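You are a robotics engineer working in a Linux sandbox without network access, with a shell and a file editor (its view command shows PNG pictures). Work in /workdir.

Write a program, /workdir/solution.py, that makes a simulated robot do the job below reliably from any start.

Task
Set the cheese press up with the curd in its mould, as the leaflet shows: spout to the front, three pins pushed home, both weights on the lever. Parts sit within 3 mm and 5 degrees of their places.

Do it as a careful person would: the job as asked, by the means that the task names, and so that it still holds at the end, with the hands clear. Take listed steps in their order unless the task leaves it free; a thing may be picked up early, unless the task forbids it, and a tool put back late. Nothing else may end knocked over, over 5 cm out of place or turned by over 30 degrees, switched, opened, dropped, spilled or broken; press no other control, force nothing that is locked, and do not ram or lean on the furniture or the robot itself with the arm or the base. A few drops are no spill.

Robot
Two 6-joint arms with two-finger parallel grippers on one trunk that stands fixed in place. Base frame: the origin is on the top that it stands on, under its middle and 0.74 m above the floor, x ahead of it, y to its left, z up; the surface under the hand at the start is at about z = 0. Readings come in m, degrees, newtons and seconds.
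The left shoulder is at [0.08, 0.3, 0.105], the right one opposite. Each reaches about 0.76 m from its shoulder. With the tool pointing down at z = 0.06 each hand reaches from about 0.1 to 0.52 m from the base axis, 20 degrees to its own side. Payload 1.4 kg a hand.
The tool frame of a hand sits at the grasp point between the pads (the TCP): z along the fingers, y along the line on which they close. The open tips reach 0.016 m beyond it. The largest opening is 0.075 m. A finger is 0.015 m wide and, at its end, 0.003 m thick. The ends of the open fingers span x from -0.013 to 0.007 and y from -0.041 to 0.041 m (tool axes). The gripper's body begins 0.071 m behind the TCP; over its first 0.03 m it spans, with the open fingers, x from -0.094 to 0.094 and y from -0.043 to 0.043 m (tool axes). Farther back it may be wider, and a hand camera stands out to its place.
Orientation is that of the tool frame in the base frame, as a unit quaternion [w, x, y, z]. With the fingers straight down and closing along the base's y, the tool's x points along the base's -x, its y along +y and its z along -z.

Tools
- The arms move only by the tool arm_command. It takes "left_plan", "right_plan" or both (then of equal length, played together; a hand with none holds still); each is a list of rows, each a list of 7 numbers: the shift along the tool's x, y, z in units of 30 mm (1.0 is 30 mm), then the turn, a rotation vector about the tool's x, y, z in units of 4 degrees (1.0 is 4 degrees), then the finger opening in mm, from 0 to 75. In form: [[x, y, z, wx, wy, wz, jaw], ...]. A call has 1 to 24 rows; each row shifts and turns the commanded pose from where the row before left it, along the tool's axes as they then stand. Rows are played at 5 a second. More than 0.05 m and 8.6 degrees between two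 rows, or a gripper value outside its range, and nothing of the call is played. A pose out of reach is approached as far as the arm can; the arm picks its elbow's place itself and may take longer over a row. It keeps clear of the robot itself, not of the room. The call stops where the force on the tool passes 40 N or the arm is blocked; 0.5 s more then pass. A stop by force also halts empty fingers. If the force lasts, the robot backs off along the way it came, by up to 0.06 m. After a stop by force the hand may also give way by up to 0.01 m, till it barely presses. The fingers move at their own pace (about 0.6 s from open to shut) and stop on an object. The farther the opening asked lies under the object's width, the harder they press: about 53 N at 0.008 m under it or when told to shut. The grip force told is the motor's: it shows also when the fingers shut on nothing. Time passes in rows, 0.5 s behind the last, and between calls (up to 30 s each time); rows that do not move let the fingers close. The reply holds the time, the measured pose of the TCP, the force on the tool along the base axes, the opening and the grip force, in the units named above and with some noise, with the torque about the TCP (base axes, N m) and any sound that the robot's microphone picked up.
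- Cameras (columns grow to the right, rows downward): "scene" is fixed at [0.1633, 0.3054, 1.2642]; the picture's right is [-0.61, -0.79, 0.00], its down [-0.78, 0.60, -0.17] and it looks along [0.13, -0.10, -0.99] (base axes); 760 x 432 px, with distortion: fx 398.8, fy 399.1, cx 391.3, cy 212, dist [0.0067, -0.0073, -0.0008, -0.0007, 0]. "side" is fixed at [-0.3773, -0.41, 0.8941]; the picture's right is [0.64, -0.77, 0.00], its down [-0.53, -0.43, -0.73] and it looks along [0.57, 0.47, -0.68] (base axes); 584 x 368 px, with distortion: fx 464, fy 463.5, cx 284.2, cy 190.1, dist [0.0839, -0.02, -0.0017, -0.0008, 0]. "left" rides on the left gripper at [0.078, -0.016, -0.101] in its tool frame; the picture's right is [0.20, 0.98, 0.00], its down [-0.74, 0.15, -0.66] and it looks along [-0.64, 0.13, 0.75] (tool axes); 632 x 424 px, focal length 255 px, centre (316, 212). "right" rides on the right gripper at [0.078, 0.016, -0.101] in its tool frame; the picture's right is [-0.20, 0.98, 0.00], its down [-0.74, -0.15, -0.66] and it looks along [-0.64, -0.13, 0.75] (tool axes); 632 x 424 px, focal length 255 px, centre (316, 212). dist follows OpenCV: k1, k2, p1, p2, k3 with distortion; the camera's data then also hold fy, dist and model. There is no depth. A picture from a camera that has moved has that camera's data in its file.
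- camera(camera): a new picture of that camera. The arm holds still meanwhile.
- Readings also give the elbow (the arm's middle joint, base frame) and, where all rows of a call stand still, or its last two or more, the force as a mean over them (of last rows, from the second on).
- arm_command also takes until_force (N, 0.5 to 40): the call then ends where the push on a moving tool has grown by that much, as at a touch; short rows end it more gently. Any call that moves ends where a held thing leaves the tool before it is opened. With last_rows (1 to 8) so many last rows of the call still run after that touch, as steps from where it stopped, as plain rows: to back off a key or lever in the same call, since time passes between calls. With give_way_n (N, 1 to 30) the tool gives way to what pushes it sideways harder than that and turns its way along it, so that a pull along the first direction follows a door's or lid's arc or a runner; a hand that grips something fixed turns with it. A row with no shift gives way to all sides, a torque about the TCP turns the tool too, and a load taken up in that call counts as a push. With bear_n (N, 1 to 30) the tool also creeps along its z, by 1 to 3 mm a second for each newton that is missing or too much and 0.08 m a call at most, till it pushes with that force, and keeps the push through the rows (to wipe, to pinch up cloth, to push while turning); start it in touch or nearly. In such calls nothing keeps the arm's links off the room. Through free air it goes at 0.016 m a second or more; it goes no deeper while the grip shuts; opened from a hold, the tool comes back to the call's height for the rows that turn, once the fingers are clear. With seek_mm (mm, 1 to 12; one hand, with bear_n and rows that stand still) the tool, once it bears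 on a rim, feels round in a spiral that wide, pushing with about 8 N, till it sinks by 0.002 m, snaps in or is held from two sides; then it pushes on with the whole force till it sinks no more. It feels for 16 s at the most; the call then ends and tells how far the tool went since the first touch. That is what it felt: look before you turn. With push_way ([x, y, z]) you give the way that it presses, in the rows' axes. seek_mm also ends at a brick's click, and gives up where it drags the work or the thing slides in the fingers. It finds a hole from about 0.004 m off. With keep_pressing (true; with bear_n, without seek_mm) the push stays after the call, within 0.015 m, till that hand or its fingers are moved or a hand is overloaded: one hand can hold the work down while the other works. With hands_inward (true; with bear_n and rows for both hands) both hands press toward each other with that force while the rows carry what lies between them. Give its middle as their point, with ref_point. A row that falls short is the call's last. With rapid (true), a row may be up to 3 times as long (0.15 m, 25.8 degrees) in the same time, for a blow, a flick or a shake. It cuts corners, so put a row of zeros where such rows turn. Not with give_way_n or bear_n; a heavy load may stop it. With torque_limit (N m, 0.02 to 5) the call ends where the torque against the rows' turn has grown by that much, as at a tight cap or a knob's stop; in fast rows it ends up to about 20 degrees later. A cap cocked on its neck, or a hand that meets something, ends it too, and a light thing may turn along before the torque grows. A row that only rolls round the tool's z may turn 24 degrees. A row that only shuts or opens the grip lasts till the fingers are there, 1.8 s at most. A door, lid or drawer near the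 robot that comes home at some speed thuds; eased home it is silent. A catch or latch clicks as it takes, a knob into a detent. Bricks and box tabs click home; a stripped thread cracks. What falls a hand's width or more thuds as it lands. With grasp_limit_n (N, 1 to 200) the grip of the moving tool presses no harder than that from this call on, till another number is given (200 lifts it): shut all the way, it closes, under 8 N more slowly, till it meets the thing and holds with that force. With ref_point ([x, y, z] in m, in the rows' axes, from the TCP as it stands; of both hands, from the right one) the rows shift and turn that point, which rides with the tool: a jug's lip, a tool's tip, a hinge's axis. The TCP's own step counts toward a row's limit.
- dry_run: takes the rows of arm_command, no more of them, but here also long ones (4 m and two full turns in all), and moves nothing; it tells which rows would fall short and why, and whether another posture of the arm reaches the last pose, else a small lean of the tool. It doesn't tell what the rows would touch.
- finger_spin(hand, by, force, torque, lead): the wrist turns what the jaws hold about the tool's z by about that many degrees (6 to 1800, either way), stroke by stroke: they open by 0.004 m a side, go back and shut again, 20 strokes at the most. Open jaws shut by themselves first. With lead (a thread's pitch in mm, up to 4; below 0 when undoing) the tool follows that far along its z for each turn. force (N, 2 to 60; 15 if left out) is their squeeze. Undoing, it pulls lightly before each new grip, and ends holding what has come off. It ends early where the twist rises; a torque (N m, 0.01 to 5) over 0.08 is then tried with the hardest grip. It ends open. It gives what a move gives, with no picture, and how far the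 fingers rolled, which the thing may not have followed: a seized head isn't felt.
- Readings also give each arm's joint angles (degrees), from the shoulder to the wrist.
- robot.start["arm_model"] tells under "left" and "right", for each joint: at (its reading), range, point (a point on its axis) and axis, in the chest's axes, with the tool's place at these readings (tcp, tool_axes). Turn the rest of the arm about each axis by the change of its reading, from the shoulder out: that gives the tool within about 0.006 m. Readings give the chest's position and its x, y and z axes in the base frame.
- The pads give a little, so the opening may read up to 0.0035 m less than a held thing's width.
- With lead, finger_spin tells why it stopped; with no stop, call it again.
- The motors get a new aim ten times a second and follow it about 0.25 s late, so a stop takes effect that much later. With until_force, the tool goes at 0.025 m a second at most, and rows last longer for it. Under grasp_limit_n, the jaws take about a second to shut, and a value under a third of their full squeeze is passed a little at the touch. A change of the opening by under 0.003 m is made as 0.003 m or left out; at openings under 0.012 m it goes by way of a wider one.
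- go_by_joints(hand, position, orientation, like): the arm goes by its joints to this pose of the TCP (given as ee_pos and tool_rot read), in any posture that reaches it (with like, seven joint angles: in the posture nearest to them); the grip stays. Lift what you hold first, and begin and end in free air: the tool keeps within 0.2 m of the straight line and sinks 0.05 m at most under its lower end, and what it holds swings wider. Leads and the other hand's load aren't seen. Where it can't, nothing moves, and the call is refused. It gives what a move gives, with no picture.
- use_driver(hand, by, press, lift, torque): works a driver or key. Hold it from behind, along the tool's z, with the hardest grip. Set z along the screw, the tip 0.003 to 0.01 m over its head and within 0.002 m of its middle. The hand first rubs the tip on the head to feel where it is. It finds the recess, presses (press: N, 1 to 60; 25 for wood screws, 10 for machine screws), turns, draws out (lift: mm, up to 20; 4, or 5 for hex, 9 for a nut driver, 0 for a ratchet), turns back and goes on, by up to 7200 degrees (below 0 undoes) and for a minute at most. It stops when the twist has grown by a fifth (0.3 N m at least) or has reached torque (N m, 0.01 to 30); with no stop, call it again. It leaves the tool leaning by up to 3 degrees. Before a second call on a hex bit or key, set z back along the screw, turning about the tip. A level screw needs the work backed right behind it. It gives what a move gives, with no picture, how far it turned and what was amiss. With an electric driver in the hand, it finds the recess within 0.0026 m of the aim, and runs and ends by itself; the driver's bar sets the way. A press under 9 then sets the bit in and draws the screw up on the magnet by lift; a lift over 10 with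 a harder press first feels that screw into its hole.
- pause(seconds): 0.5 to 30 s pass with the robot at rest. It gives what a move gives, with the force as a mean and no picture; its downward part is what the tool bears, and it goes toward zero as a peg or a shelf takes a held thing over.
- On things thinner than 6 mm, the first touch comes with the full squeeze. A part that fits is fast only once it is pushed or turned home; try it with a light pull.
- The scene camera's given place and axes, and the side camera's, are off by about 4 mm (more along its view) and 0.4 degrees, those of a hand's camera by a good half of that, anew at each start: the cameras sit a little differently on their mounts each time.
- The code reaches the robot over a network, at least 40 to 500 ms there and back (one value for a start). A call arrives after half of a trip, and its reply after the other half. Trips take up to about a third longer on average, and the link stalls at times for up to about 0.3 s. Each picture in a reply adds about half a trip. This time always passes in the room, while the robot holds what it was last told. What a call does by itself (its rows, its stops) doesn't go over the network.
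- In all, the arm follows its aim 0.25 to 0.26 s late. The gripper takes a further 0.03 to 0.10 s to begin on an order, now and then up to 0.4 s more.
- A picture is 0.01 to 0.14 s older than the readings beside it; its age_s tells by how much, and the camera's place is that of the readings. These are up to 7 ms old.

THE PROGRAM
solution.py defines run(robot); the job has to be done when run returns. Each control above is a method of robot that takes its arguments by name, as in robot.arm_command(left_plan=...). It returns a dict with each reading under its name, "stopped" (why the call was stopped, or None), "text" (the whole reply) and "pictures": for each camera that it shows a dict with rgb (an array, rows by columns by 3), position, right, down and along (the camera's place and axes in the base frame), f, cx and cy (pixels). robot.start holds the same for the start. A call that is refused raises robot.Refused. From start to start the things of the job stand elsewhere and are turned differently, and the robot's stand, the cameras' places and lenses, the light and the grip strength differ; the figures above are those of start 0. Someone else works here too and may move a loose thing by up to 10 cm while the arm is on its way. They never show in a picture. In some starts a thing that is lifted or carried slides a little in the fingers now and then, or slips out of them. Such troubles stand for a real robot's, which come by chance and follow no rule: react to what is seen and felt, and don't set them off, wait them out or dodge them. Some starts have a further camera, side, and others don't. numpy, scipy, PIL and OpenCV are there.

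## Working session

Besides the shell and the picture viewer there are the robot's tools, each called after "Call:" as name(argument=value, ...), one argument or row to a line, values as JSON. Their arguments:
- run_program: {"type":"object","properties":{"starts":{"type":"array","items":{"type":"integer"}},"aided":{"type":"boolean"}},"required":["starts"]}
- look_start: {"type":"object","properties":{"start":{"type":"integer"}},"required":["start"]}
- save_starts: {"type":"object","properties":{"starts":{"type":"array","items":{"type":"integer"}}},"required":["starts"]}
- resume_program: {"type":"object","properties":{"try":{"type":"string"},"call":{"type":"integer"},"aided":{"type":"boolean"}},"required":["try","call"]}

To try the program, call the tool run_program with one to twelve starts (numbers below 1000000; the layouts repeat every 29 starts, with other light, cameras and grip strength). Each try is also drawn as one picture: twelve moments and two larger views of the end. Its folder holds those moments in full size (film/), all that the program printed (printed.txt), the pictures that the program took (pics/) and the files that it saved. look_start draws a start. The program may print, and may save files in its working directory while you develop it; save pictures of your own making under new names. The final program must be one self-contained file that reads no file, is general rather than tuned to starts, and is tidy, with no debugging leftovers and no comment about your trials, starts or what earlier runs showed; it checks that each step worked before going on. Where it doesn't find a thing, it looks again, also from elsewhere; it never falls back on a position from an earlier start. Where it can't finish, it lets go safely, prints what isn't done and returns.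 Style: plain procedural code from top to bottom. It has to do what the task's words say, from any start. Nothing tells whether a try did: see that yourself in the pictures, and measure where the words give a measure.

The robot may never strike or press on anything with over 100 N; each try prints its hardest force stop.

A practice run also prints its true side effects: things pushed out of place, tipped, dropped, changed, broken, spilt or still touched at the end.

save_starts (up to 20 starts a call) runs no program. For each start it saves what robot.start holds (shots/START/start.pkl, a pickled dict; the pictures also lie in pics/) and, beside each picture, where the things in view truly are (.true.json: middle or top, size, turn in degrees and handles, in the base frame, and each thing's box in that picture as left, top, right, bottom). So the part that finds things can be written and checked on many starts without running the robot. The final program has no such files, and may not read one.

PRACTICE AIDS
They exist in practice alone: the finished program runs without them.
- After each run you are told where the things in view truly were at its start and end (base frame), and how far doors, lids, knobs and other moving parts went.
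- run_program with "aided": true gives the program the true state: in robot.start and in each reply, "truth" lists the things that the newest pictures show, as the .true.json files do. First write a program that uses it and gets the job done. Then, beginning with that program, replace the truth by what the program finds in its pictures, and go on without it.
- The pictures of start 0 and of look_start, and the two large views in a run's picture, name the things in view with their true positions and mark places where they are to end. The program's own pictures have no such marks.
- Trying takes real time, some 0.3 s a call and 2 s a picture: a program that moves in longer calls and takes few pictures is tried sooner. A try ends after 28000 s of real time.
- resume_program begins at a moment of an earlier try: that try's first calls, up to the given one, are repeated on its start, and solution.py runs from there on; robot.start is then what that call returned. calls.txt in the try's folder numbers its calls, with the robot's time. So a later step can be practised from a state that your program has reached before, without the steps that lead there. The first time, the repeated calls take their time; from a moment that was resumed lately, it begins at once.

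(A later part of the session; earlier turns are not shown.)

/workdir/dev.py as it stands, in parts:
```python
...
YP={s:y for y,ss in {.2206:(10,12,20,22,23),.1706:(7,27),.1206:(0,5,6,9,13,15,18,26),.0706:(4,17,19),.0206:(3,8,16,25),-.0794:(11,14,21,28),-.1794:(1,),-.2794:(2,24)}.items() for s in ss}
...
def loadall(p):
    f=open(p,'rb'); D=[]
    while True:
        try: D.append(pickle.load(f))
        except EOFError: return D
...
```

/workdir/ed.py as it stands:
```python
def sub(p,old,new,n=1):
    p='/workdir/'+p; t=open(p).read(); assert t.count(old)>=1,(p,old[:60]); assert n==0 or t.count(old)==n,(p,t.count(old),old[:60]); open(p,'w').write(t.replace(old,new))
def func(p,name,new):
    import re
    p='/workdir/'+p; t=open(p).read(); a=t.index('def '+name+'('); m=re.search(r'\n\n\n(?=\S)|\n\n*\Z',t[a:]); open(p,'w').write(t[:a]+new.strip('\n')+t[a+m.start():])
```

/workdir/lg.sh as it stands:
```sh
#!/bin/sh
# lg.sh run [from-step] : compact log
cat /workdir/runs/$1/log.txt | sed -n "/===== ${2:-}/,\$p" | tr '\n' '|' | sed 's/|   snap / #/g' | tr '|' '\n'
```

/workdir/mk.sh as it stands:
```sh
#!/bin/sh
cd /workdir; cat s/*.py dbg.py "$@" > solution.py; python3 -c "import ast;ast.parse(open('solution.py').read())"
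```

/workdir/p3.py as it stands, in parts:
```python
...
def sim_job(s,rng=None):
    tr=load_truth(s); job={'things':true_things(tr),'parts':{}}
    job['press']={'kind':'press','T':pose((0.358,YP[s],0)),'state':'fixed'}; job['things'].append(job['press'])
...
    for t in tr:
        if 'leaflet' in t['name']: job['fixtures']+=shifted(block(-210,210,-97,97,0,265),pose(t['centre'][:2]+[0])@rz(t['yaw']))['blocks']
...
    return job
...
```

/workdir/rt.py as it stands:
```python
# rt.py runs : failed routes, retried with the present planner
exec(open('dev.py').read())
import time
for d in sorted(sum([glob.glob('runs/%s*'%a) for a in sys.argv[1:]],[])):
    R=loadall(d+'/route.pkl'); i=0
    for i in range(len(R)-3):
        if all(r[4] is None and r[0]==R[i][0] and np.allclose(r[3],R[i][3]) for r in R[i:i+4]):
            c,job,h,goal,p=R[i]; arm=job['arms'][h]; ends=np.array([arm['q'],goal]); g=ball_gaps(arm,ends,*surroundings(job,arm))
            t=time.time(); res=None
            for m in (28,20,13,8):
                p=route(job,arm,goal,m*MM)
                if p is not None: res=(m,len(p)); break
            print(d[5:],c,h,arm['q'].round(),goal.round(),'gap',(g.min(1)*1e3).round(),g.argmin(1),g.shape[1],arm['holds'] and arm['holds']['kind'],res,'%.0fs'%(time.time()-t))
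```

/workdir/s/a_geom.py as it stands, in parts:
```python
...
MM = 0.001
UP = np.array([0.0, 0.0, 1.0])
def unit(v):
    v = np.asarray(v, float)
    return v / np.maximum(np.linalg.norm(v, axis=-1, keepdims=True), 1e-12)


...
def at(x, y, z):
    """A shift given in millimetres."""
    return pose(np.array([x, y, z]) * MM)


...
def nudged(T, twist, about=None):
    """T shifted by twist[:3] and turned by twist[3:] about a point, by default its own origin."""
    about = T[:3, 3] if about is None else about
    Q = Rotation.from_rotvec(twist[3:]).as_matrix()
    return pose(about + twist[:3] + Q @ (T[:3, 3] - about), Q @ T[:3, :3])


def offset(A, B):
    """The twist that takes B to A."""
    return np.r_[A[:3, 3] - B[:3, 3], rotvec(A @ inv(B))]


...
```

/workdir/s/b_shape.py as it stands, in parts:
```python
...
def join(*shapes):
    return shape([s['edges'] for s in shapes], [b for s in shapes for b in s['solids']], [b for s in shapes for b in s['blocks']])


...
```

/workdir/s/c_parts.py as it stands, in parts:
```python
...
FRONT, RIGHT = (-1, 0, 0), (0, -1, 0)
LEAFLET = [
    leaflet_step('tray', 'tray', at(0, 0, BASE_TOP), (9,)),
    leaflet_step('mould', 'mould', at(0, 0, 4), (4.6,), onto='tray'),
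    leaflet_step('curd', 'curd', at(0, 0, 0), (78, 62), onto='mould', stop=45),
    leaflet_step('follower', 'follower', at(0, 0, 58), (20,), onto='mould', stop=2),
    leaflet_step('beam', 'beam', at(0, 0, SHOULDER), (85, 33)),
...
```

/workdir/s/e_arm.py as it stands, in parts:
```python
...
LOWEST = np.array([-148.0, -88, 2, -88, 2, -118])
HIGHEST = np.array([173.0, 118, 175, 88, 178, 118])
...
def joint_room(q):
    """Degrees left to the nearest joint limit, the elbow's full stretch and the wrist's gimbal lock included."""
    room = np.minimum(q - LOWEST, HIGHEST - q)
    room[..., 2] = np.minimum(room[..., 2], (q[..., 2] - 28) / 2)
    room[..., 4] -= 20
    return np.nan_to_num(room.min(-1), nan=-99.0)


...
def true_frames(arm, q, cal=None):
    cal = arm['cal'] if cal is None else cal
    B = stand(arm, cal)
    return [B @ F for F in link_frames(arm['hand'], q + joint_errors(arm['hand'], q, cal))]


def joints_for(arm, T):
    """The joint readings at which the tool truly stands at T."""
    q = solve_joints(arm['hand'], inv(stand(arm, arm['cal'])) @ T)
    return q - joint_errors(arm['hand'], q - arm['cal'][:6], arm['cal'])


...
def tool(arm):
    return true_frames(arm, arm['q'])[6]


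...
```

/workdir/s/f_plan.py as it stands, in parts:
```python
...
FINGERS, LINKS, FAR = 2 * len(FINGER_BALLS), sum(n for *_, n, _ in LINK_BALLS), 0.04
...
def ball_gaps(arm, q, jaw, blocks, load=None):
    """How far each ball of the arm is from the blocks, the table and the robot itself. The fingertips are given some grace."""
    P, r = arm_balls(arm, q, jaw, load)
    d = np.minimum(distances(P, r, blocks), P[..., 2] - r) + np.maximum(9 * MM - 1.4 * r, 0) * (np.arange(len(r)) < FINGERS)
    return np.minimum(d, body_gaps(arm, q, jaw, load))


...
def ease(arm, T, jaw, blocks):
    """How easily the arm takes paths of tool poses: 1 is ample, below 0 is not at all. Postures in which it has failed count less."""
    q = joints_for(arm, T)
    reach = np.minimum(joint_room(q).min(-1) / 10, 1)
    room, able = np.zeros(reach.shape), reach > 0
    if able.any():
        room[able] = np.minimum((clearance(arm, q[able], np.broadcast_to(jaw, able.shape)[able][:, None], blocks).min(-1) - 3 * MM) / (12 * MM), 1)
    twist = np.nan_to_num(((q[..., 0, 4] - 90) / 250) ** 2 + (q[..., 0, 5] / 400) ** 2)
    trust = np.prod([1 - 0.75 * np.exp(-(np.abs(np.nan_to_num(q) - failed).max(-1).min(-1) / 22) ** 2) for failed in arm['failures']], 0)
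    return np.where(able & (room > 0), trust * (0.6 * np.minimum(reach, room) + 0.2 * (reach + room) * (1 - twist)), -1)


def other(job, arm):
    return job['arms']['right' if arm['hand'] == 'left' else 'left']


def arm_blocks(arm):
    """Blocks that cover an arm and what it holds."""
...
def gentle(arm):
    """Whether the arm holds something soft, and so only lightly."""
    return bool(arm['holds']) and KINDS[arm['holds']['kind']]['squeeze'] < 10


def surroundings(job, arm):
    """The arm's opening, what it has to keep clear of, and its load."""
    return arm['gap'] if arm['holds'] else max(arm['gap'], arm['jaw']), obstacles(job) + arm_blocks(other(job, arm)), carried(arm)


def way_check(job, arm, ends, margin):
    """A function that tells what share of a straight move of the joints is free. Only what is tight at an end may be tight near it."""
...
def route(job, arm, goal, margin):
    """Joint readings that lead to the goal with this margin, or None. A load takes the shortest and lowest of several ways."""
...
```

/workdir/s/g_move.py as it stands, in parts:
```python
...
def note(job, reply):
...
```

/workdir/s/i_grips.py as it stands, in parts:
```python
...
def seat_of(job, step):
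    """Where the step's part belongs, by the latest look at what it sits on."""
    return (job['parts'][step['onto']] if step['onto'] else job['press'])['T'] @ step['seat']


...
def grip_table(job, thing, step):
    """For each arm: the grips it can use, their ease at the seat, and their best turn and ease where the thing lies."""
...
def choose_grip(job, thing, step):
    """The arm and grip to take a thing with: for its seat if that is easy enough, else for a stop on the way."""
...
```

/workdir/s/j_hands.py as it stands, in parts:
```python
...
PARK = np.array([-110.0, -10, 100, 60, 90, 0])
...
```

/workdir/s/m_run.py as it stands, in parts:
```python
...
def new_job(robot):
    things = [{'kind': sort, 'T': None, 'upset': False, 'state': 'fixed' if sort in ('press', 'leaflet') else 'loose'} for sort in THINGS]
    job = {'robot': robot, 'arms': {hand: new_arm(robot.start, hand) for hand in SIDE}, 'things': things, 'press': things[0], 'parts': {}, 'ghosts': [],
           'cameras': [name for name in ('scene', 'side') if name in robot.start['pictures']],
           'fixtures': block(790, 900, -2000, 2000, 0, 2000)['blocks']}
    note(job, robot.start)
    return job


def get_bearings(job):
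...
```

```bash
cd /workdir && export OMP_NUM_THREADS=1 && ./lg.sh 034_start24 'lever pin' | cut -c1-200 | grep -v "^sight" | head -34; cat > /tmp/t.py <<'E'
exec(open('dev.py').read())
R=loadall('runs/034_start2/route.pkl')
c,job,h,goal,p=[r for r in R if r[0]==54][0]; arm=job['arms'][h]
T=true_frames(arm,goal)[6]
for dz in (0,20,40,60,80,100,130,160):
    q=joints_for(arm,at(0,0,dz)@T); g=ball_gaps(arm,q[None],*surroundings(job,arm))[0]; print(dz,q.round(),joint_room(q[None]).round(),(g.min()*1e3).round(),g.argmin())
for dx in (20,40,60,80,100):
    q=joints_for(arm,at(-dx,0,10)@T); g=ball_gaps(arm,q[None],*surroundings(job,arm))[0]; print('x',dx,q.round(),joint_room(q[None]).round(),(g.min()*1e3).round(),g.argmin())
ends=np.array([arm['q'],goal])
for m in (28,8):
    free=way_check(job,arm,ends,m*MM)
    print([free(goal,joints_for(arm,at(0,0,dz)@T)) for dz in (20,60,100,160)], [free(arm['q'],joints_for(arm,at(0,0,dz)@tool(arm))) for dz in (20,60,100,160)])
print(gentle(arm),[true_frames(arm,e)[6][2,:3] for e in ends])
E
python3 /tmp/t.py
```

```text
===== lever pin
call 572
grip pin right 0.64 False 25.00 [-31.6 0.0 12.0]
travel left 28.00 6 125 0
travel right 28.00 2 22 1
found 0.79 88 [-0.8 0.7 -0.7 -0.0 -0.1 1.1] E[-0.5 1.2 -0.8 y-0.3] #245
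near 0.74 151 [0.4 -0.2 -0.5 -0.1 -0.2 0.0] E[-0.1 1.0 -1.3 y-0.3]
shut 15.20 50.50 [0.6 -0.2 -0.0 0.0 -0.1 -0.4]
in hand 0.70 50 15.20 [-1.2 -0.2 -0.6 0.2 0.5 -0.0] E[-0.0 2.4 0.5 y0.3] #246
travel right 28.00 8 61 5
ODD call 589 right 105.70 13.73 [1.7 -39.1 117.5 75.8 98.1 17.1] right joints allow a turn about the tool's z of: [120.0, -170.0] stopped in row 20 (right hand): the held thing left the tool; the comm
SOUND [0.0, 1.0, 0.0], [0.0, 0.0, 1.0]]
heard: thud
stopped in row 20 (right hand): the held thing left the tool; the commanded pose is now the measured one
SETBACK the right arm was stopped: stopped in row 20 (right hand): the held thing left the tool; the commanded pose is now the measured one
withdraw 0 [40.0 40.0 40.0 40.0]
view from right 120 2.12
travel right 28.00 2 21 0
seated lever pin [0.0 0.0 0.0 0.0] 0.40 0.03 E[9.8 3.6 53.6 y-0.0] #247
travel right 28.00 8 58 0
search pin [93.2] [147.5 -203.0 8.0]
grip pin left 0.27 True 30.00 [-21.5 -0.0 11.9]
SETBACK no free way for the left arm
grip pin left 0.23 True 35.00 [-20.7 -0.0 11.6]
SETBACK no free way for the left arm
grip pin left 0.06 True 25.00 [-22.4 -0.0 12.0]
SETBACK no free way for the left arm
grip pin right 0.04 True 22.00 [-27.0 -5.2 13.0]
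travel right 28.00 7 103 0
found 0.83 93 [-2.6 2.2 -1.5 -0.8 5.1 0.3] E[-3.1 5.2 -1.5 y-1.0] #248
near 0.80 201 [-0.4 0.8 -1.1 0.1 0.0 0.1] E[-3.5 6.0 -2.6 y-0.9]
ODD call 614 right 14.15 2.76 [43.5 0.2 135.3 68.9 80.2 -73.3] right joints allow a turn about the tool's z of: [210.0, -40.0] stopped in row 1 (right hand): the force on the tool passed its limit at 
shut 15.20 50.30 [0.5 -3.9 2.4 -1.1 -0.3 0.2]
in hand 0.75 73 15.20 [0.7 -0.2 -1.3 0.0 -0.3 -0.1] E[-4.1 7.2 -3.3 y-0.7] #249
0 [  1. -21. 141.  29.  63. -34.] [34.] 8.0 253
20 [  1. -22. 137.  34.  63. -34.] [38.] 24.0 33
40 [  1. -23. 133.  39.  63. -34.] [41.] 24.0 33
60 [  1. -23. 129.  43.  63. -34.] [41.] 24.0 33
80 [  1. -23. 124.  48.  63. -34.] [40.] 25.0 317
100 [  1. -22. 119.  52.  63. -34.] [36.] 26.0 317
130 [  1. -21. 111.  59.  63. -34.] [29.] 31.0 317
160 [  1. -19. 103.  65.  63. -34.] [23.] 31.0 317
x 20 [  1. -27. 142.  34.  63. -34.] [33.] 16.0 273
x 40 [  1. -32. 145.  37.  63. -34.] [30.] 15.0 82
x 60 [  1. -38. 147.  40.  63. -34.] [28.] -5.0 82
x 80 [  2. -44. 149.  44.  63. -33.] [26.] -22.0 82
x 100 [  2. -50. 150.  49.  64. -33.] [25.] -33.0 82
[1.0, np.float64(0.4), np.float64(0.1875), np.float64(0.07407407407407407)] [1.0, 1.0, 1.0, 1.0]
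[1.0, 1.0, 1.0, 1.0] [1.0, 1.0, 1.0, 1.0]
False [array([-0.64,  0.  , -0.77]), array([-0.64,  0.  , -0.77])]
```

```bash
cd /workdir && export OMP_NUM_THREADS=1 && cat > /tmp/e.py <<'E'
from ed import *
func('s/f_plan.py','waypoints','''
def waypoints(arm, ends, rng):
    """Joint readings to steer for: some right above the ends, then random ones, first near the straight way and then ever farther from it."""
    A, B = true_frames(arm, ends)[6]
    above = joints_for(arm, np.array([at(0, 0, mm) @ T for mm in (50, 120) for T in (A, B)]))
    yield from above[joint_room(above) > 2]
    for i in range(300):
        s, spread = np.clip(rng.uniform(-0.3, 1.3), 0, 1), rng.uniform(0.1, 1) * min(0.4 + i / 30, 1)
        q = joints_for(arm, nudged(nudged(A, s * offset(B, A)), spread * (rng.normal(size=6) * (0.09, 0.09, 0.05, 0.1, 0.1, 0.5) + (0, 0, 0.06, 0, 0, 0))))
        if i % 3 == 2 or joint_room(q[None])[0] < 2:
            q = ends[0] + s * (ends[1] - ends[0]) + 45 * spread * (rng.normal(size=6) * 0.7 - (0, 0.5, 0.2, 0, 0, 0))
        yield np.clip(q, LOWEST + (2, 2, 32, 2, 22, 2), HIGHEST - 2)
''')
E
PYTHONPATH=. python3 /tmp/e.py; python3 rt.py 034_start2 | head -2; cat > /tmp/t.py <<'E'
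exec(open('dev.py').read())
R=loadall('runs/034_start2/route.pkl')
c,job,h,goal,p=[r for r in R if r[0]==54][0]; arm=job['arms'][h]
A,B=true_frames(arm,np.array([arm['q'],goal]))[6]
for dz in (0,120,200):
    a,b=joints_for(arm,at(0,0,dz)@A),joints_for(arm,at(0,0,dz)@B)
    q=np.linspace(a,b,12); g=ball_gaps(arm,q,*surroundings(job,arm)); print(dz,(g.min(1)*1e3).round(),g.argmin(1))
    print((true_frames(arm,q)[6][:,2,2]).round(2))
print(A[:3,3],B[:3,3])
E
python3 /tmp/t.py
```

```text
034_start2 54 right [ 65.  16. 106.  18.  94.   9.] [  1. -21. 141.  29.  63. -34.] gap [40.  8.] [  0 253] 338 tray None 24s
034_start2 56 right [ 65.  16. 106.  18.  94.   9.] [ -4. -18. 138.  37.  56. -51.] gap [40.  8.] [  0 253] 338 tray (8, 13) 37s
0 [ 40.  40.   7. -16. -17. -17. -24. -23. -26. -21.  -0.   8.] [  0   0  94 285 305 320  89 294 144 163  28 253]
[-0.77 -0.78 -0.79 -0.79 -0.8  -0.8  -0.8  -0.8  -0.79 -0.79 -0.78 -0.77]
120 [ 40.  40.  40.  40.  40.   9. -17. -17. -20. -15.   8.  31.] [  0   0   0   0   0 274 272 294 144 163 317 317]
[-0.77 -0.78 -0.79 -0.79 -0.8  -0.8  -0.8  -0.8  -0.79 -0.79 -0.78 -0.77]
200 [40. 40. 40. 40. 40. 31. 26. 24. 20. 18. 19. 36.] [  0   0   0   0   0 175 280 295 309 316 267 267]
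[-0.77 -0.78 -0.79 -0.79 -0.8  -0.8  -0.8  -0.8  -0.79 -0.79 -0.78 -0.77]
[0.26 0.11 0.06] [ 0.32 -0.24  0.06]
```

```bash
cd /workdir && export OMP_NUM_THREADS=1 && cat > /tmp/e.py <<'E'
from ed import *
func('s/f_plan.py','waypoints','''
def waypoints(arm, ends, rng):
    """Random joint readings between the ends, first near the straight way and then ever farther from it, mostly above it."""
    A, B = true_frames(arm, ends)[6]
    for i in range(300):
        s, spread = np.clip(rng.uniform(-0.3, 1.3), 0, 1), rng.uniform(0.1, 1) * min(0.4 + i / 30, 1)
        swerve = spread * rng.normal(size=6) * (0.09, 0.09, 0.04, 0.1, 0.1, 0.5) + (0, 0, rng.uniform(0, min(0.04 + i / 250, 0.3)), 0, 0, 0)
        q = joints_for(arm, nudged(nudged(A, s * offset(B, A)), swerve))
        if i % 3 == 2 or joint_room(q[None])[0] < 2:
            q = ends[0] + s * (ends[1] - ends[0]) + 45 * spread * (rng.normal(size=6) * 0.7 - (0, 0.5, 0.2, 0, 0, 0))
        yield np.clip(q, LOWEST + (2, 2, 32, 2, 22, 2), HIGHEST - 2)
''')
sub('s/f_plan.py',"[:, None], blocks).min(-1) - 3 * MM)","[:, None], blocks + arm['mate']).min(-1) - 3 * MM)")
sub('s/m_run.py',"""    note(job, robot.start)
""","""    note(job, robot.start)
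    for arm in job['arms'].values():
        arm['mate'] = arm_blocks(dict(other(job, arm), q=PARK))[-LINKS:-LINKS + 5]
""")
E
PYTHONPATH=. python3 /tmp/e.py; python3 rt.py 034_start2 | head -2; grep -n "def load_job" -A8 dev.py; cat p3.py | head -30;  ./lg.sh 034_start20 'lever$' | cut -c1-150 | grep -v "^sight" | head -48 | grep -v "^in hand"
```

```text
034_start2 54 right [ 65.  16. 106.  18.  94.   9.] [  1. -21. 141.  29.  63. -34.] gap [40.  8.] [  0 253] 338 tray (20, 14) 18s
034_start2 56 right [ 65.  16. 106.  18.  94.   9.] [ -4. -18. 138.  37.  56. -51.] gap [40.  8.] [  0 253] 338 tray (20, 12) 16s
48:def load_job(run,step):
49-    job=pickle.load(open(f'/workdir/runs/{run}/job_{step}.pkl','rb'))[0]; return job
exec(open('dev.py').read())
def sim_job(s,rng=None):
    tr=load_truth(s); job={'things':true_things(tr),'parts':{}}
    job['press']={'kind':'press','T':pose((0.358,YP[s],0)),'state':'fixed'}; job['things'].append(job['press'])
    job['fixtures']=block(790,900,-2000,2000,0,2000)['blocks']
    for t in tr:
        if 'leaflet' in t['name']: job['fixtures']+=shifted(block(-210,210,-97,97,0,265),pose(t['centre'][:2]+[0])@rz(t['yaw']))['blocks']
    job['arms']={h:{'hand':h,'failures':[],'shift':np.eye(4),'cal':CAL_MEAN+(0 if rng is None else rng.normal(size=21)*CAL_SIGMA*0.8)} for h in SIDE}
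    return job
if __name__=='__main__':
  for s in map(int,sys.argv[1:]):
    job=sim_job(s); out=f'{s} yp{YP[s]:.2f}:'; t0=time.time()
    for step in LEAFLET:
        cs=[]
        for th in job['things']:
            if th['kind']==step['kind'] and th['state']=='loose':
                try: cs.append((choose_grip(job,th,step),th))
                except Setback as e: pass
        if not cs: out+=f' {step["name"]} NONE'; th=[t for t in job['things'] if t['kind']==step['kind'] and t['state']=='loose'][0]
        else:
            c,th=max(cs,key=lambda c:c[0]['worth'])
            out+=f' {step["kind"][:4]} {c["arm"]["hand"][0]}{c["worth"]:.1f}'+('' if 'stop' not in c else '*AIR' if c['stop'].get('taker') else '*TAB')
        th['T']=seat_of(job,step); th['state']='set'; job['parts'][step['name']]=th
    print(out,round(time.time()-t0),flush=True)
===== lever
call 548
grip lever right 0.51 False 45.00 [-0.0 -67.8 19.3]
travel left 28.00 2 62 0
travel right 28.00 6 39 1
found 0.88 123 [-0.8 1.8 0.4 0.2 -0.1 0.4] E[2.4 1.6 -0.8 y0.5] #261
near 0.84 295 [-0.1 -0.3 0.3 0.0 -0.1 0.0] E[2.3 1.2 -0.5 y0.5]
shut 13.20 55.00 [0.6 0.5 -0.1 -0.2 -0.2 0.1]
travel right 28.00 7 33 5
view from left 120 0.67
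travel left 28.00 2 68 0
line up 36.41 1.96 1.14
line up 36.96 1.96 1.82
line up 36.57 2.14 2.32
line up 36.83 1.56 0.95
feed 26.83 30.66 2.04 [-1.4 0.1 1.0 -0.3 0.1 -0.0] [-2.1 -6.5 0.7] None
feed 25 30.60 2.82 [-1.6 0.2 1.2 -0.7 0.3 -0.3] [-2.2 -8.2 -0.6] None
felt 30.60 30.93 6.33 44 [0.3 -3.5 -0.6]
feed 25 31.26 4.90 [-3.4 0.4 -0.2 -1.2 0.8 -0.4] [-2.8 -6.2 -0.5] None
entered 33.33 2.24
line up 35.83 1.40 0.48
feed 25.83 30.20 3.28 [-2.4 0.2 0.7 -0.6 0.2 0.2] [-3.3 -8.1 -1.6] None
feed 25 30.32 3.79 [-2.5 0.2 0.9 -0.6 0.4 0.3] [-1.1 -6.3 0.4] None
felt 30.32 30.54 6.95 44 [4.0 -1.0 2.7]
feed 25 31.08 7.16 [-4.3 0.4 -1.5 -1.3 0.7 -0.2] [-2.4 -4.2 -2.0] None
entered 32.30 2.95
line up 36.64 3.00 1.00
line up 38.77 3.40 3.54
line up 35.97 2.11 0.72
line up 37.94 2.04 2.27
feed 27.94 30.50 1.80 [0.1 0.1 1.3 -0.4 0.1 -0.1] [-3.3 -6.7 -2.1] None
feed 25 30.07 2.22 [-0.5 0.3 1.2 -0.8 0.2 -0.2] [-2.7 -6.5 -1.4] None
felt 30.07 30.28 5.80 44 [2.7 0.2 1.9]
feed 25 30.63 7.06 [-1.2 0.5 -2.1 -1.4 0.4 -0.4] [-2.8 -5.2 -3.4] None
```

```bash
cd /workdir && export OMP_NUM_THREADS=1 && ./lg.sh 034_start20 'lever$' | cut -c1-150 | grep -v "^sight" | sed -n 14,110p | grep -E "^(in hand|entered|SET|grip|seated|release|felt)" | sed 's/\[[^]]*\] E/E/' | cut -c1-70 | head -50
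```

```text
in hand 0.82 310 13.20 E[-0.3 2.1 -0.1 y0.1] #264 #265
in hand 0.79 279 13.20 E[0.0 1.5 0.1 y0.4] #266 #267
in hand 0.78 282 13.20 E[0.6 1.8 0.7 y0.4] #268 #269
in hand 0.78 280 13.20 E[-0.2 2.4 0.5 y0.3] #270 #271
in hand 0.79 283 13.20 E[0.5 1.9 0.2 y0.3] #272 #273
felt 30.60 30.93 6.33 44 [0.3 -3.5 -0.6]
in hand 0.79 278 13.20 E[0.0 2.6 0.7 y0.6] #274 #275
entered 33.33 2.24
in hand 0.74 272 13.20 E[-0.2 1.9 0.5 y0.6] #276 #277
felt 30.32 30.54 6.95 44 [4.0 -1.0 2.7]
in hand 0.76 263 13.20 E[0.2 3.6 0.3 y1.0] #278 #279
entered 32.30 2.95
in hand 0.66 237 13.20 E[0.2 3.2 -0.3 y0.8] #280 #281
in hand 0.83 300 13.20 E[-0.2 2.2 -0.1 y0.9] #282 #283
in hand 0.66 240 13.20 E[-0.4 2.8 -0.4 y0.6] #284 #285
in hand 0.67 247 13.20 E[-0.3 2.9 0.6 y0.3] #286 #287
felt 30.07 30.28 5.80 44 [2.7 0.2 1.9]
in hand 0.80 275 13.20 E[0.3 2.9 0.1 y0.6] #288 #289
entered 33.03 5.02
in hand 0.83 296 13.20 E[-0.1 2.5 0.6 y0.3] #290 #291
in hand 0.86 298 13.20 E[0.1 1.6 0.6 y0.5] #292 #293
in hand 0.79 281 13.20 E[0.2 1.9 0.0 y0.5] #294 #295
in hand 0.80 288 13.20 E[0.3 1.8 0.5 y0.2] #296 #297
felt 30.65 30.72 5.39 44 [4.9 0.8 2.8]
in hand 0.82 275 13.20 E[-0.0 2.7 0.0 y0.8] #298 #299
entered 33.20 5.21
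SETBACK the lever does not go in
in hand 0.84 129 13.20 E[2.4 1.3 0.6 y-0.1] #300
in hand 0.81 122 13.20 E[0.7 1.7 0.8 y0.1] #301
in hand 0.83 285 13.20 E[0.3 1.9 0.2 y0.1] #302 #303
in hand 0.85 298 13.20 E[-0.3 1.3 0.7 y0.3] #304 #305
in hand 0.84 298 13.20 E[-0.2 2.1 0.2 y0.4] #306 #307
in hand 0.85 301 13.20 E[-0.1 2.6 0.5 y1.1] #308 #309
in hand 0.85 303 13.20 E[-0.5 2.8 0.2 y0.3] #310 #311
felt 30.34 30.87 5.89 44 [3.6 0.7 3.0]
in hand 0.82 287 13.20 E[0.0 2.9 0.9 y0.6] #312 #313
entered 32.94 3.41
in hand 0.85 301 13.20 E[0.2 2.3 0.8 y0.4] #314 #315
felt 30.44 30.92 6.02 44 [1.9 -0.8 2.2]
in hand 0.80 277 13.20 E[-0.0 3.4 1.1 y0.7] #316 #317
entered 32.66 2.92
in hand 0.84 289 13.20 E[0.5 2.7 1.1 y0.3] #318 #319
in hand 0.86 302 13.20 E[0.3 2.0 0.1 y0.4] #320 #321
in hand 0.85 300 13.20 E[0.4 2.2 0.9 y0.3] #322 #323
in hand 0.85 307 13.20 E[0.2 2.7 1.0 y0.5] #324 #325
felt 29.79 31.31 7.30 44 [2.7 1.5 1.6]
in hand 0.80 296 13.20 E[0.2 2.2 0.8 y0.5] #326 #327
entered 23.29 11.48
SETBACK the seat of the lever is out of reach
in hand 0.84 128 13.20 E[0.9 2.3 1.1 y0.2] #328
```

```bash
cd /workdir && export OMP_NUM_THREADS=1 && python3 vs.py v/a.png 034_start20 520 3 276 277 275b 326b 327b 329b; ./lg.sh 034_start20 'lever$' | cut -c1-150 | grep -v "^sight" | sed -n '/seat of the lever is out/,/=====/p' | grep -vE "^(in hand|travel)" | cut -c1-110 | head -30;  ./lg.sh 034_start20 'lever$' | grep "^sight" | sed -n 2,12p
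```

```text
SETBACK the seat of the lever is out of reach
ODD call 839 right 5.48 0.28 [52.2 8.5 123.6 9.8 102.3 15.4] right joints allow a turn about the tool's z of: 
withdraw 0 [11.8 12.0 14.4 26.0]
grip lever left 0.63 False 35.00 [-6.3 -121.1 39.0]
found 1.00 226 [1.1 -0.1 -0.5 -0.2 0.1 -0.5] E[-0.1 0.4 -1.0 y0.5] #330
near 0.83 369 [0.9 -1.5 -1.6 -0.2 0.2 -0.2] E[0.9 -1.0 -2.6 y0.3]
shut 7.30 54.30 [0.8 -0.3 -0.2 -0.2 0.1 -0.2]
view from right 4 1.04
line up 36.86 1.42 0.47
feed 26.86 26.90 1.29 [-0.2 0.1 -0.2 -0.2 0.6 -0.0] [1.1 -2.4 0.9] None
feed 25 24.90 0.94 [-0.2 0.2 0.1 -0.2 0.5 -0.1] [0.5 -0.9 0.7] None
entered 25.17 1.09
feed 15.17 15.26 1.83 [-0.5 0.1 -0.5 -0.2 0.9 0.0] [0.4 -1.1 1.1] None
feed 5.17 5.34 1.80 [-0.7 0.1 -0.4 -0.2 0.7 0.0] [1.2 -2.0 1.4] None
feed 2 1.23 1.85 [-0.4 0.1 -0.6 -0.2 0.8 0.0] [1.1 -2.4 1.5] None
line up 0.42 0.92 0.31
release -0.24 2.46
withdraw 253 [12.1 12.6 18.5 28.5]
seated lever [101.5] 0.57 0.52 E[-0.7 1.6 0.6 y0.2] #343 #344
===== lever pin
sight right 0.85 87 3.54 [0.1 -0.1 -0.1 0.0 -0.1 0.1]
sight left 0.79 60 3.64 [-0.6 0.4 0.6 -0.1 0.0 0.1]
sight right 0.79 60 3.54 [0.9 -0.3 0.1 0.0 -0.2 -0.0]
sight left 0.79 58 3.64 [-0.2 0.1 0.1 0.0 -0.0 0.1]
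sight right 0.84 68 3.54 [-0.7 -0.1 -0.1 0.0 0.0 0.0]
sight left 0.77 56 3.64 [-0.1 0.1 0.1 0.0 -0.0 0.0]
sight right 0.84 62 3.54 [0.6 -0.3 0.0 0.0 -0.0 -0.1]
sight left 0.75 55 3.64 [-0.0 -0.0 -0.0 -0.0 -0.0 0.0]
sight right 0.80 61 3.54 [0.1 0.1 0.2 0.0 -0.0 0.0]
sight left 0.81 59 3.64 [0.0 0.0 -0.0 -0.0 -0.0 0.0]
sight right 0.70 68 3.54 [-1.3 0.3 -0.0 -0.0 0.0 0.2]
```

View /workdir/v/a.png

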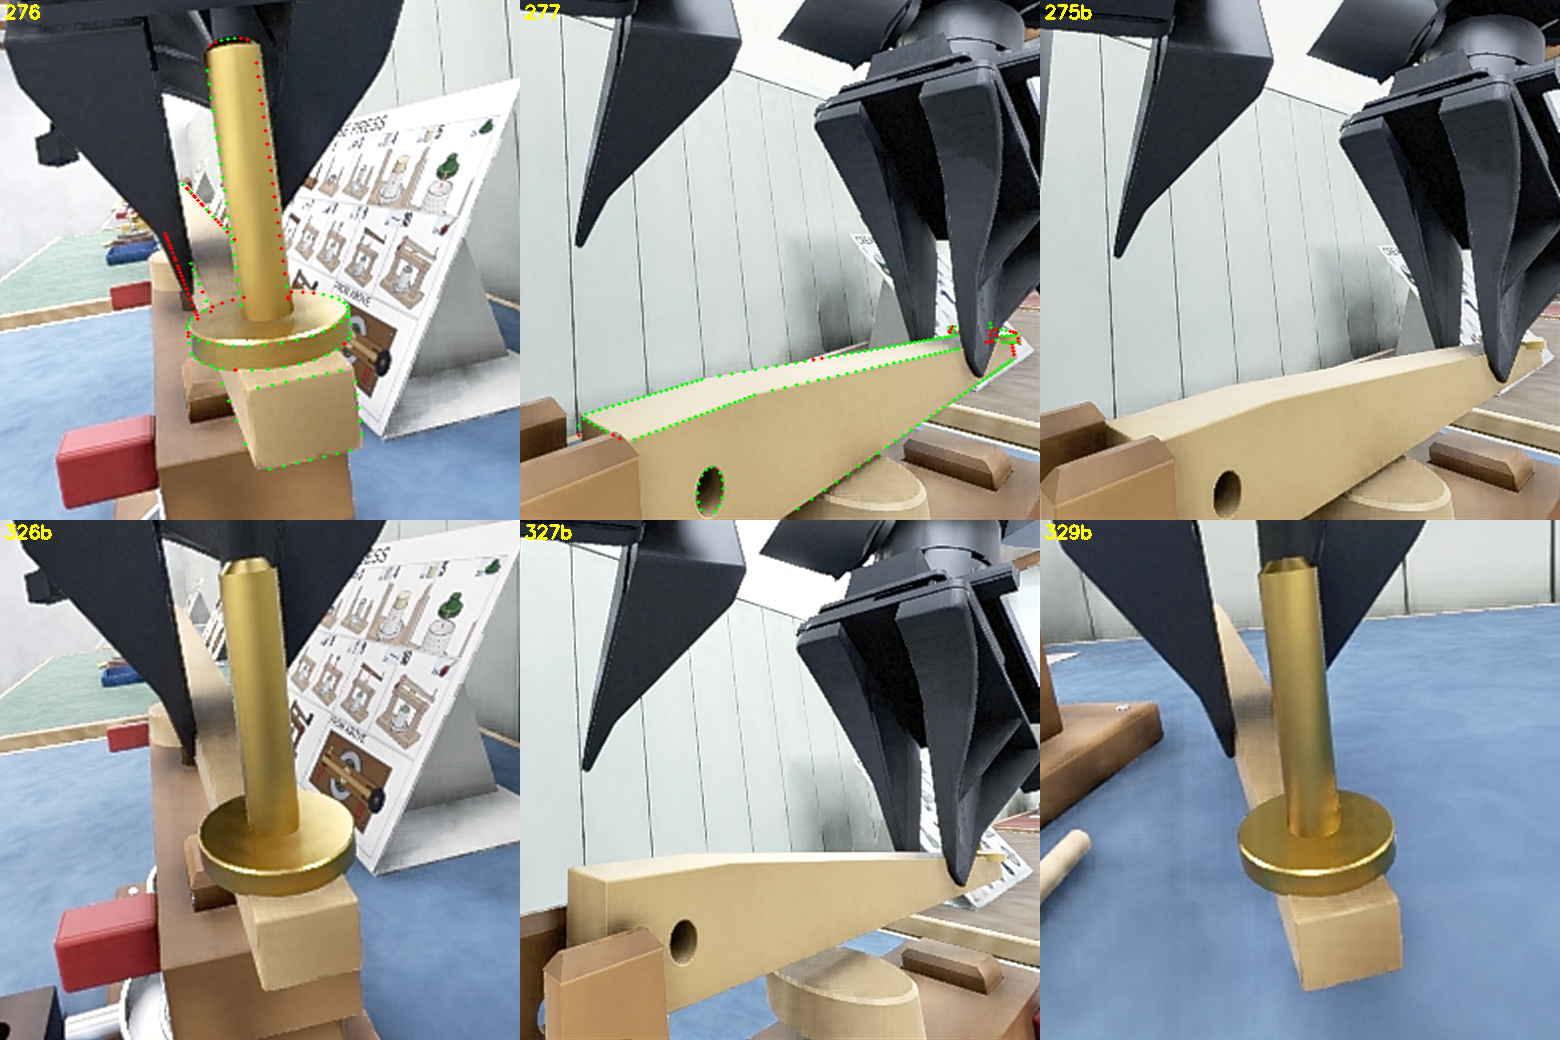

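```bash
cd /workdir && for d in runs/0{28,29,30,31,32,33,34}*; do echo -n "$(basename $d): "; awk '/^=====/{s=$2" "$3} /^felt/{o[s]=o[s] ($3<$2-2.2?"F":"f")} /^entered/{o[s]=o[s]"e"} END{for(k in o) if(o[k]!="e" && !(k~/beam|curd/ && o[k]=="ee")) printf "%s=%s; ",k,o[k]}' $d/log.txt; echo; done
```

```text
028_start0: beam =eee; left pin=eeeee; 
028_start8: lever =ee; right pin=eeeeeeee; 
029_start8: 
030_start0: curd =eee; 
030_start1: 
030_start10: beam =FeFe; lever =eeeeeeee; right pin=eF; 
030_start11: 
031_start1: lever pin=effff; right pin=Fe; 
031_start14: mould =eeee; lever =fee; 
031_start17: 
031_start2: curd =eeee; 
031_start6: 
031_start7: mould =ee; lever =Fe; right pin=eF; 
032_start3: 
033_start17: mould =eee; lever =fefee; 
033_start18: lever pin=Fe; 
033_start2: curd =eee; 
033_start20: mould =ee; 
034_start12: curd =eee; 
034_start2: 
034_start20: plunger =Fe; lever pin=Fe; beam =FeFe; lever =fefefefefefefee; 
034_start24: beam =Fefe; lever =Fe; 
```

```bash
cd /workdir && cat res.sh; cat s/a_geom.py | grep "^def" 
```

```text
#!/bin/sh
# res.sh run step_name [last_step]: builds a solution that resumes at that step; prints the call to resume from
cd /workdir; cat > /tmp/res.py <<F
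def run(robot):
    job,CALLS[0],cmd=pickle.load(open('/workdir/runs/$1/job_$2.pkl','rb')); job['robot']=Spy(robot); CMD.update(cmd)
    names=[s['name'].replace(' ','_') for s in LEAFLET]
    try:
        for step in LEAFLET[names.index('$2'):names.index('${3:-second_weight}')+1]:
            log('=====', step['name']); keep(job, step); arms=do_step(job, step)
            if step['onto']=='mould': keep_seated(job,LEAFLET[1],arms)
    except Setback as e: print('Stopped',e)
    clear_hands(job,step)
F
./mk.sh /tmp/res.py; python3 -c "import pickle;print('resume call',pickle.load(open('/workdir/runs/$1/job_$2.pkl','rb'))[1])"
def unit(v):
def pose(p=(0, 0, 0), R=None):
def at(x, y, z):
def hinge(axis, degrees, p=(0, 0, 0)):
def rx(degrees):
def ry(degrees):
def rz(degrees):
def inv(T):
def place(T, X):
def rotvec(T):
def nudged(T, twist, about=None):
def offset(A, B):
def apart(A, B):
def loose(mm, degrees):
```

```bash
cd /workdir && export OMP_NUM_THREADS=1 && sed -i "s/    return job$/    for a in job['arms'].values(): a.update(q=PARK,gap=75,holds=None)\n    for a in job['arms'].values(): a['mate']=arm_blocks(other(job,a))[-LINKS:-LINKS+5]\n    return job/" p3.py && cat > /tmp/t.py <<'E'
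src=open('p3.py').read().split("if __name__")[0]; exec(src)
for s in (10,7,0,4,3,11,1,2):
    job=sim_job(s); 
    for step in LEAFLET[:8]:
        th=[t for t in job['things'] if t['kind']==step['kind'] and t['state']=='loose'][0]; th['T']=seat_of(job,step); th['state']='set'; job['parts'][step['name']]=th
    th=[t for t in job['things'] if t['kind']=='lever'][0]; out=f'{s} {YP[s]:.2f}'
    for way,e in ((RIGHT,34),(UP,23),(unit(np.array([0,-.6,.8])),31)):
        step=dict(LEAFLET[8],way=np.array(way,float),entries=(e,))
        t=grip_table(job,th,step); peg=lambda o:o['width']<8
        out+=' | '+' '.join('%s body%.2f peg%.2f'%(h[0],o['there'][o['width']==14].max(),o['there'][peg(o)].max()) for h,o in t.items())
        c=choose_grip(job,th,step); out+=' => %.2f%s'%(c['worth'],'*' if 'stop' in c else '')
    print(out)
E
python3 /tmp/t.py
```

```text
10 0.22 | l body0.81 peg0.99 r body0.99 peg0.69 => 0.33 | l body-1.00 peg0.99 r body0.57 peg-1.00 => 0.63* | l body0.34 peg0.99 r body0.99 peg0.45 => 0.11
7 0.17 | l body0.99 peg0.99 r body0.99 peg0.99 => 0.64 | l body0.53 peg0.99 r body0.99 peg0.98 => 0.59 | l body0.74 peg0.99 r body0.99 peg0.98 => 0.60
0 0.12 | l body0.99 peg0.98 r body0.99 peg0.99 => 0.63 | l body0.84 peg0.98 r body0.99 peg0.99 => 0.61 | l body0.94 peg0.89 r body0.99 peg0.99 => 0.62
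4 0.07 | l body0.99 peg-1.00 r body0.99 peg0.99 => 0.63 | l body0.93 peg0.19 r body0.99 peg0.99 => 0.63 | l body0.97 peg-1.00 r body0.99 peg0.99 => 0.63
3 0.02 | l body0.89 peg-1.00 r body0.99 peg1.00 => 0.64 | l body0.98 peg-1.00 r body0.99 peg0.99 => 0.64 | l body0.98 peg-1.00 r body0.99 peg0.99 => 0.64
11 -0.08 | l body0.89 peg-1.00 r body0.89 peg1.00 => 0.65 | l body0.99 peg-1.00 r body0.98 peg1.00 => 0.64 | l body0.99 peg-1.00 r body0.98 peg1.00 => 0.64
1 -0.18 | l body0.34 peg-1.00 r body0.49 peg1.00 => 0.63 | l body0.46 peg-1.00 r body0.33 peg1.00 => 0.63 | l body0.06 peg-1.00 r body-1.00 peg1.00 => 0.63
2 -0.28 | l body-1.00 peg-1.00 r body-1.00 peg1.00 => 0.61 | l body-1.00 peg-1.00 r body-1.00 peg1.00 => 0.61 | l body-1.00 peg-1.00 r body-1.00 peg1.00 => 0.61
```

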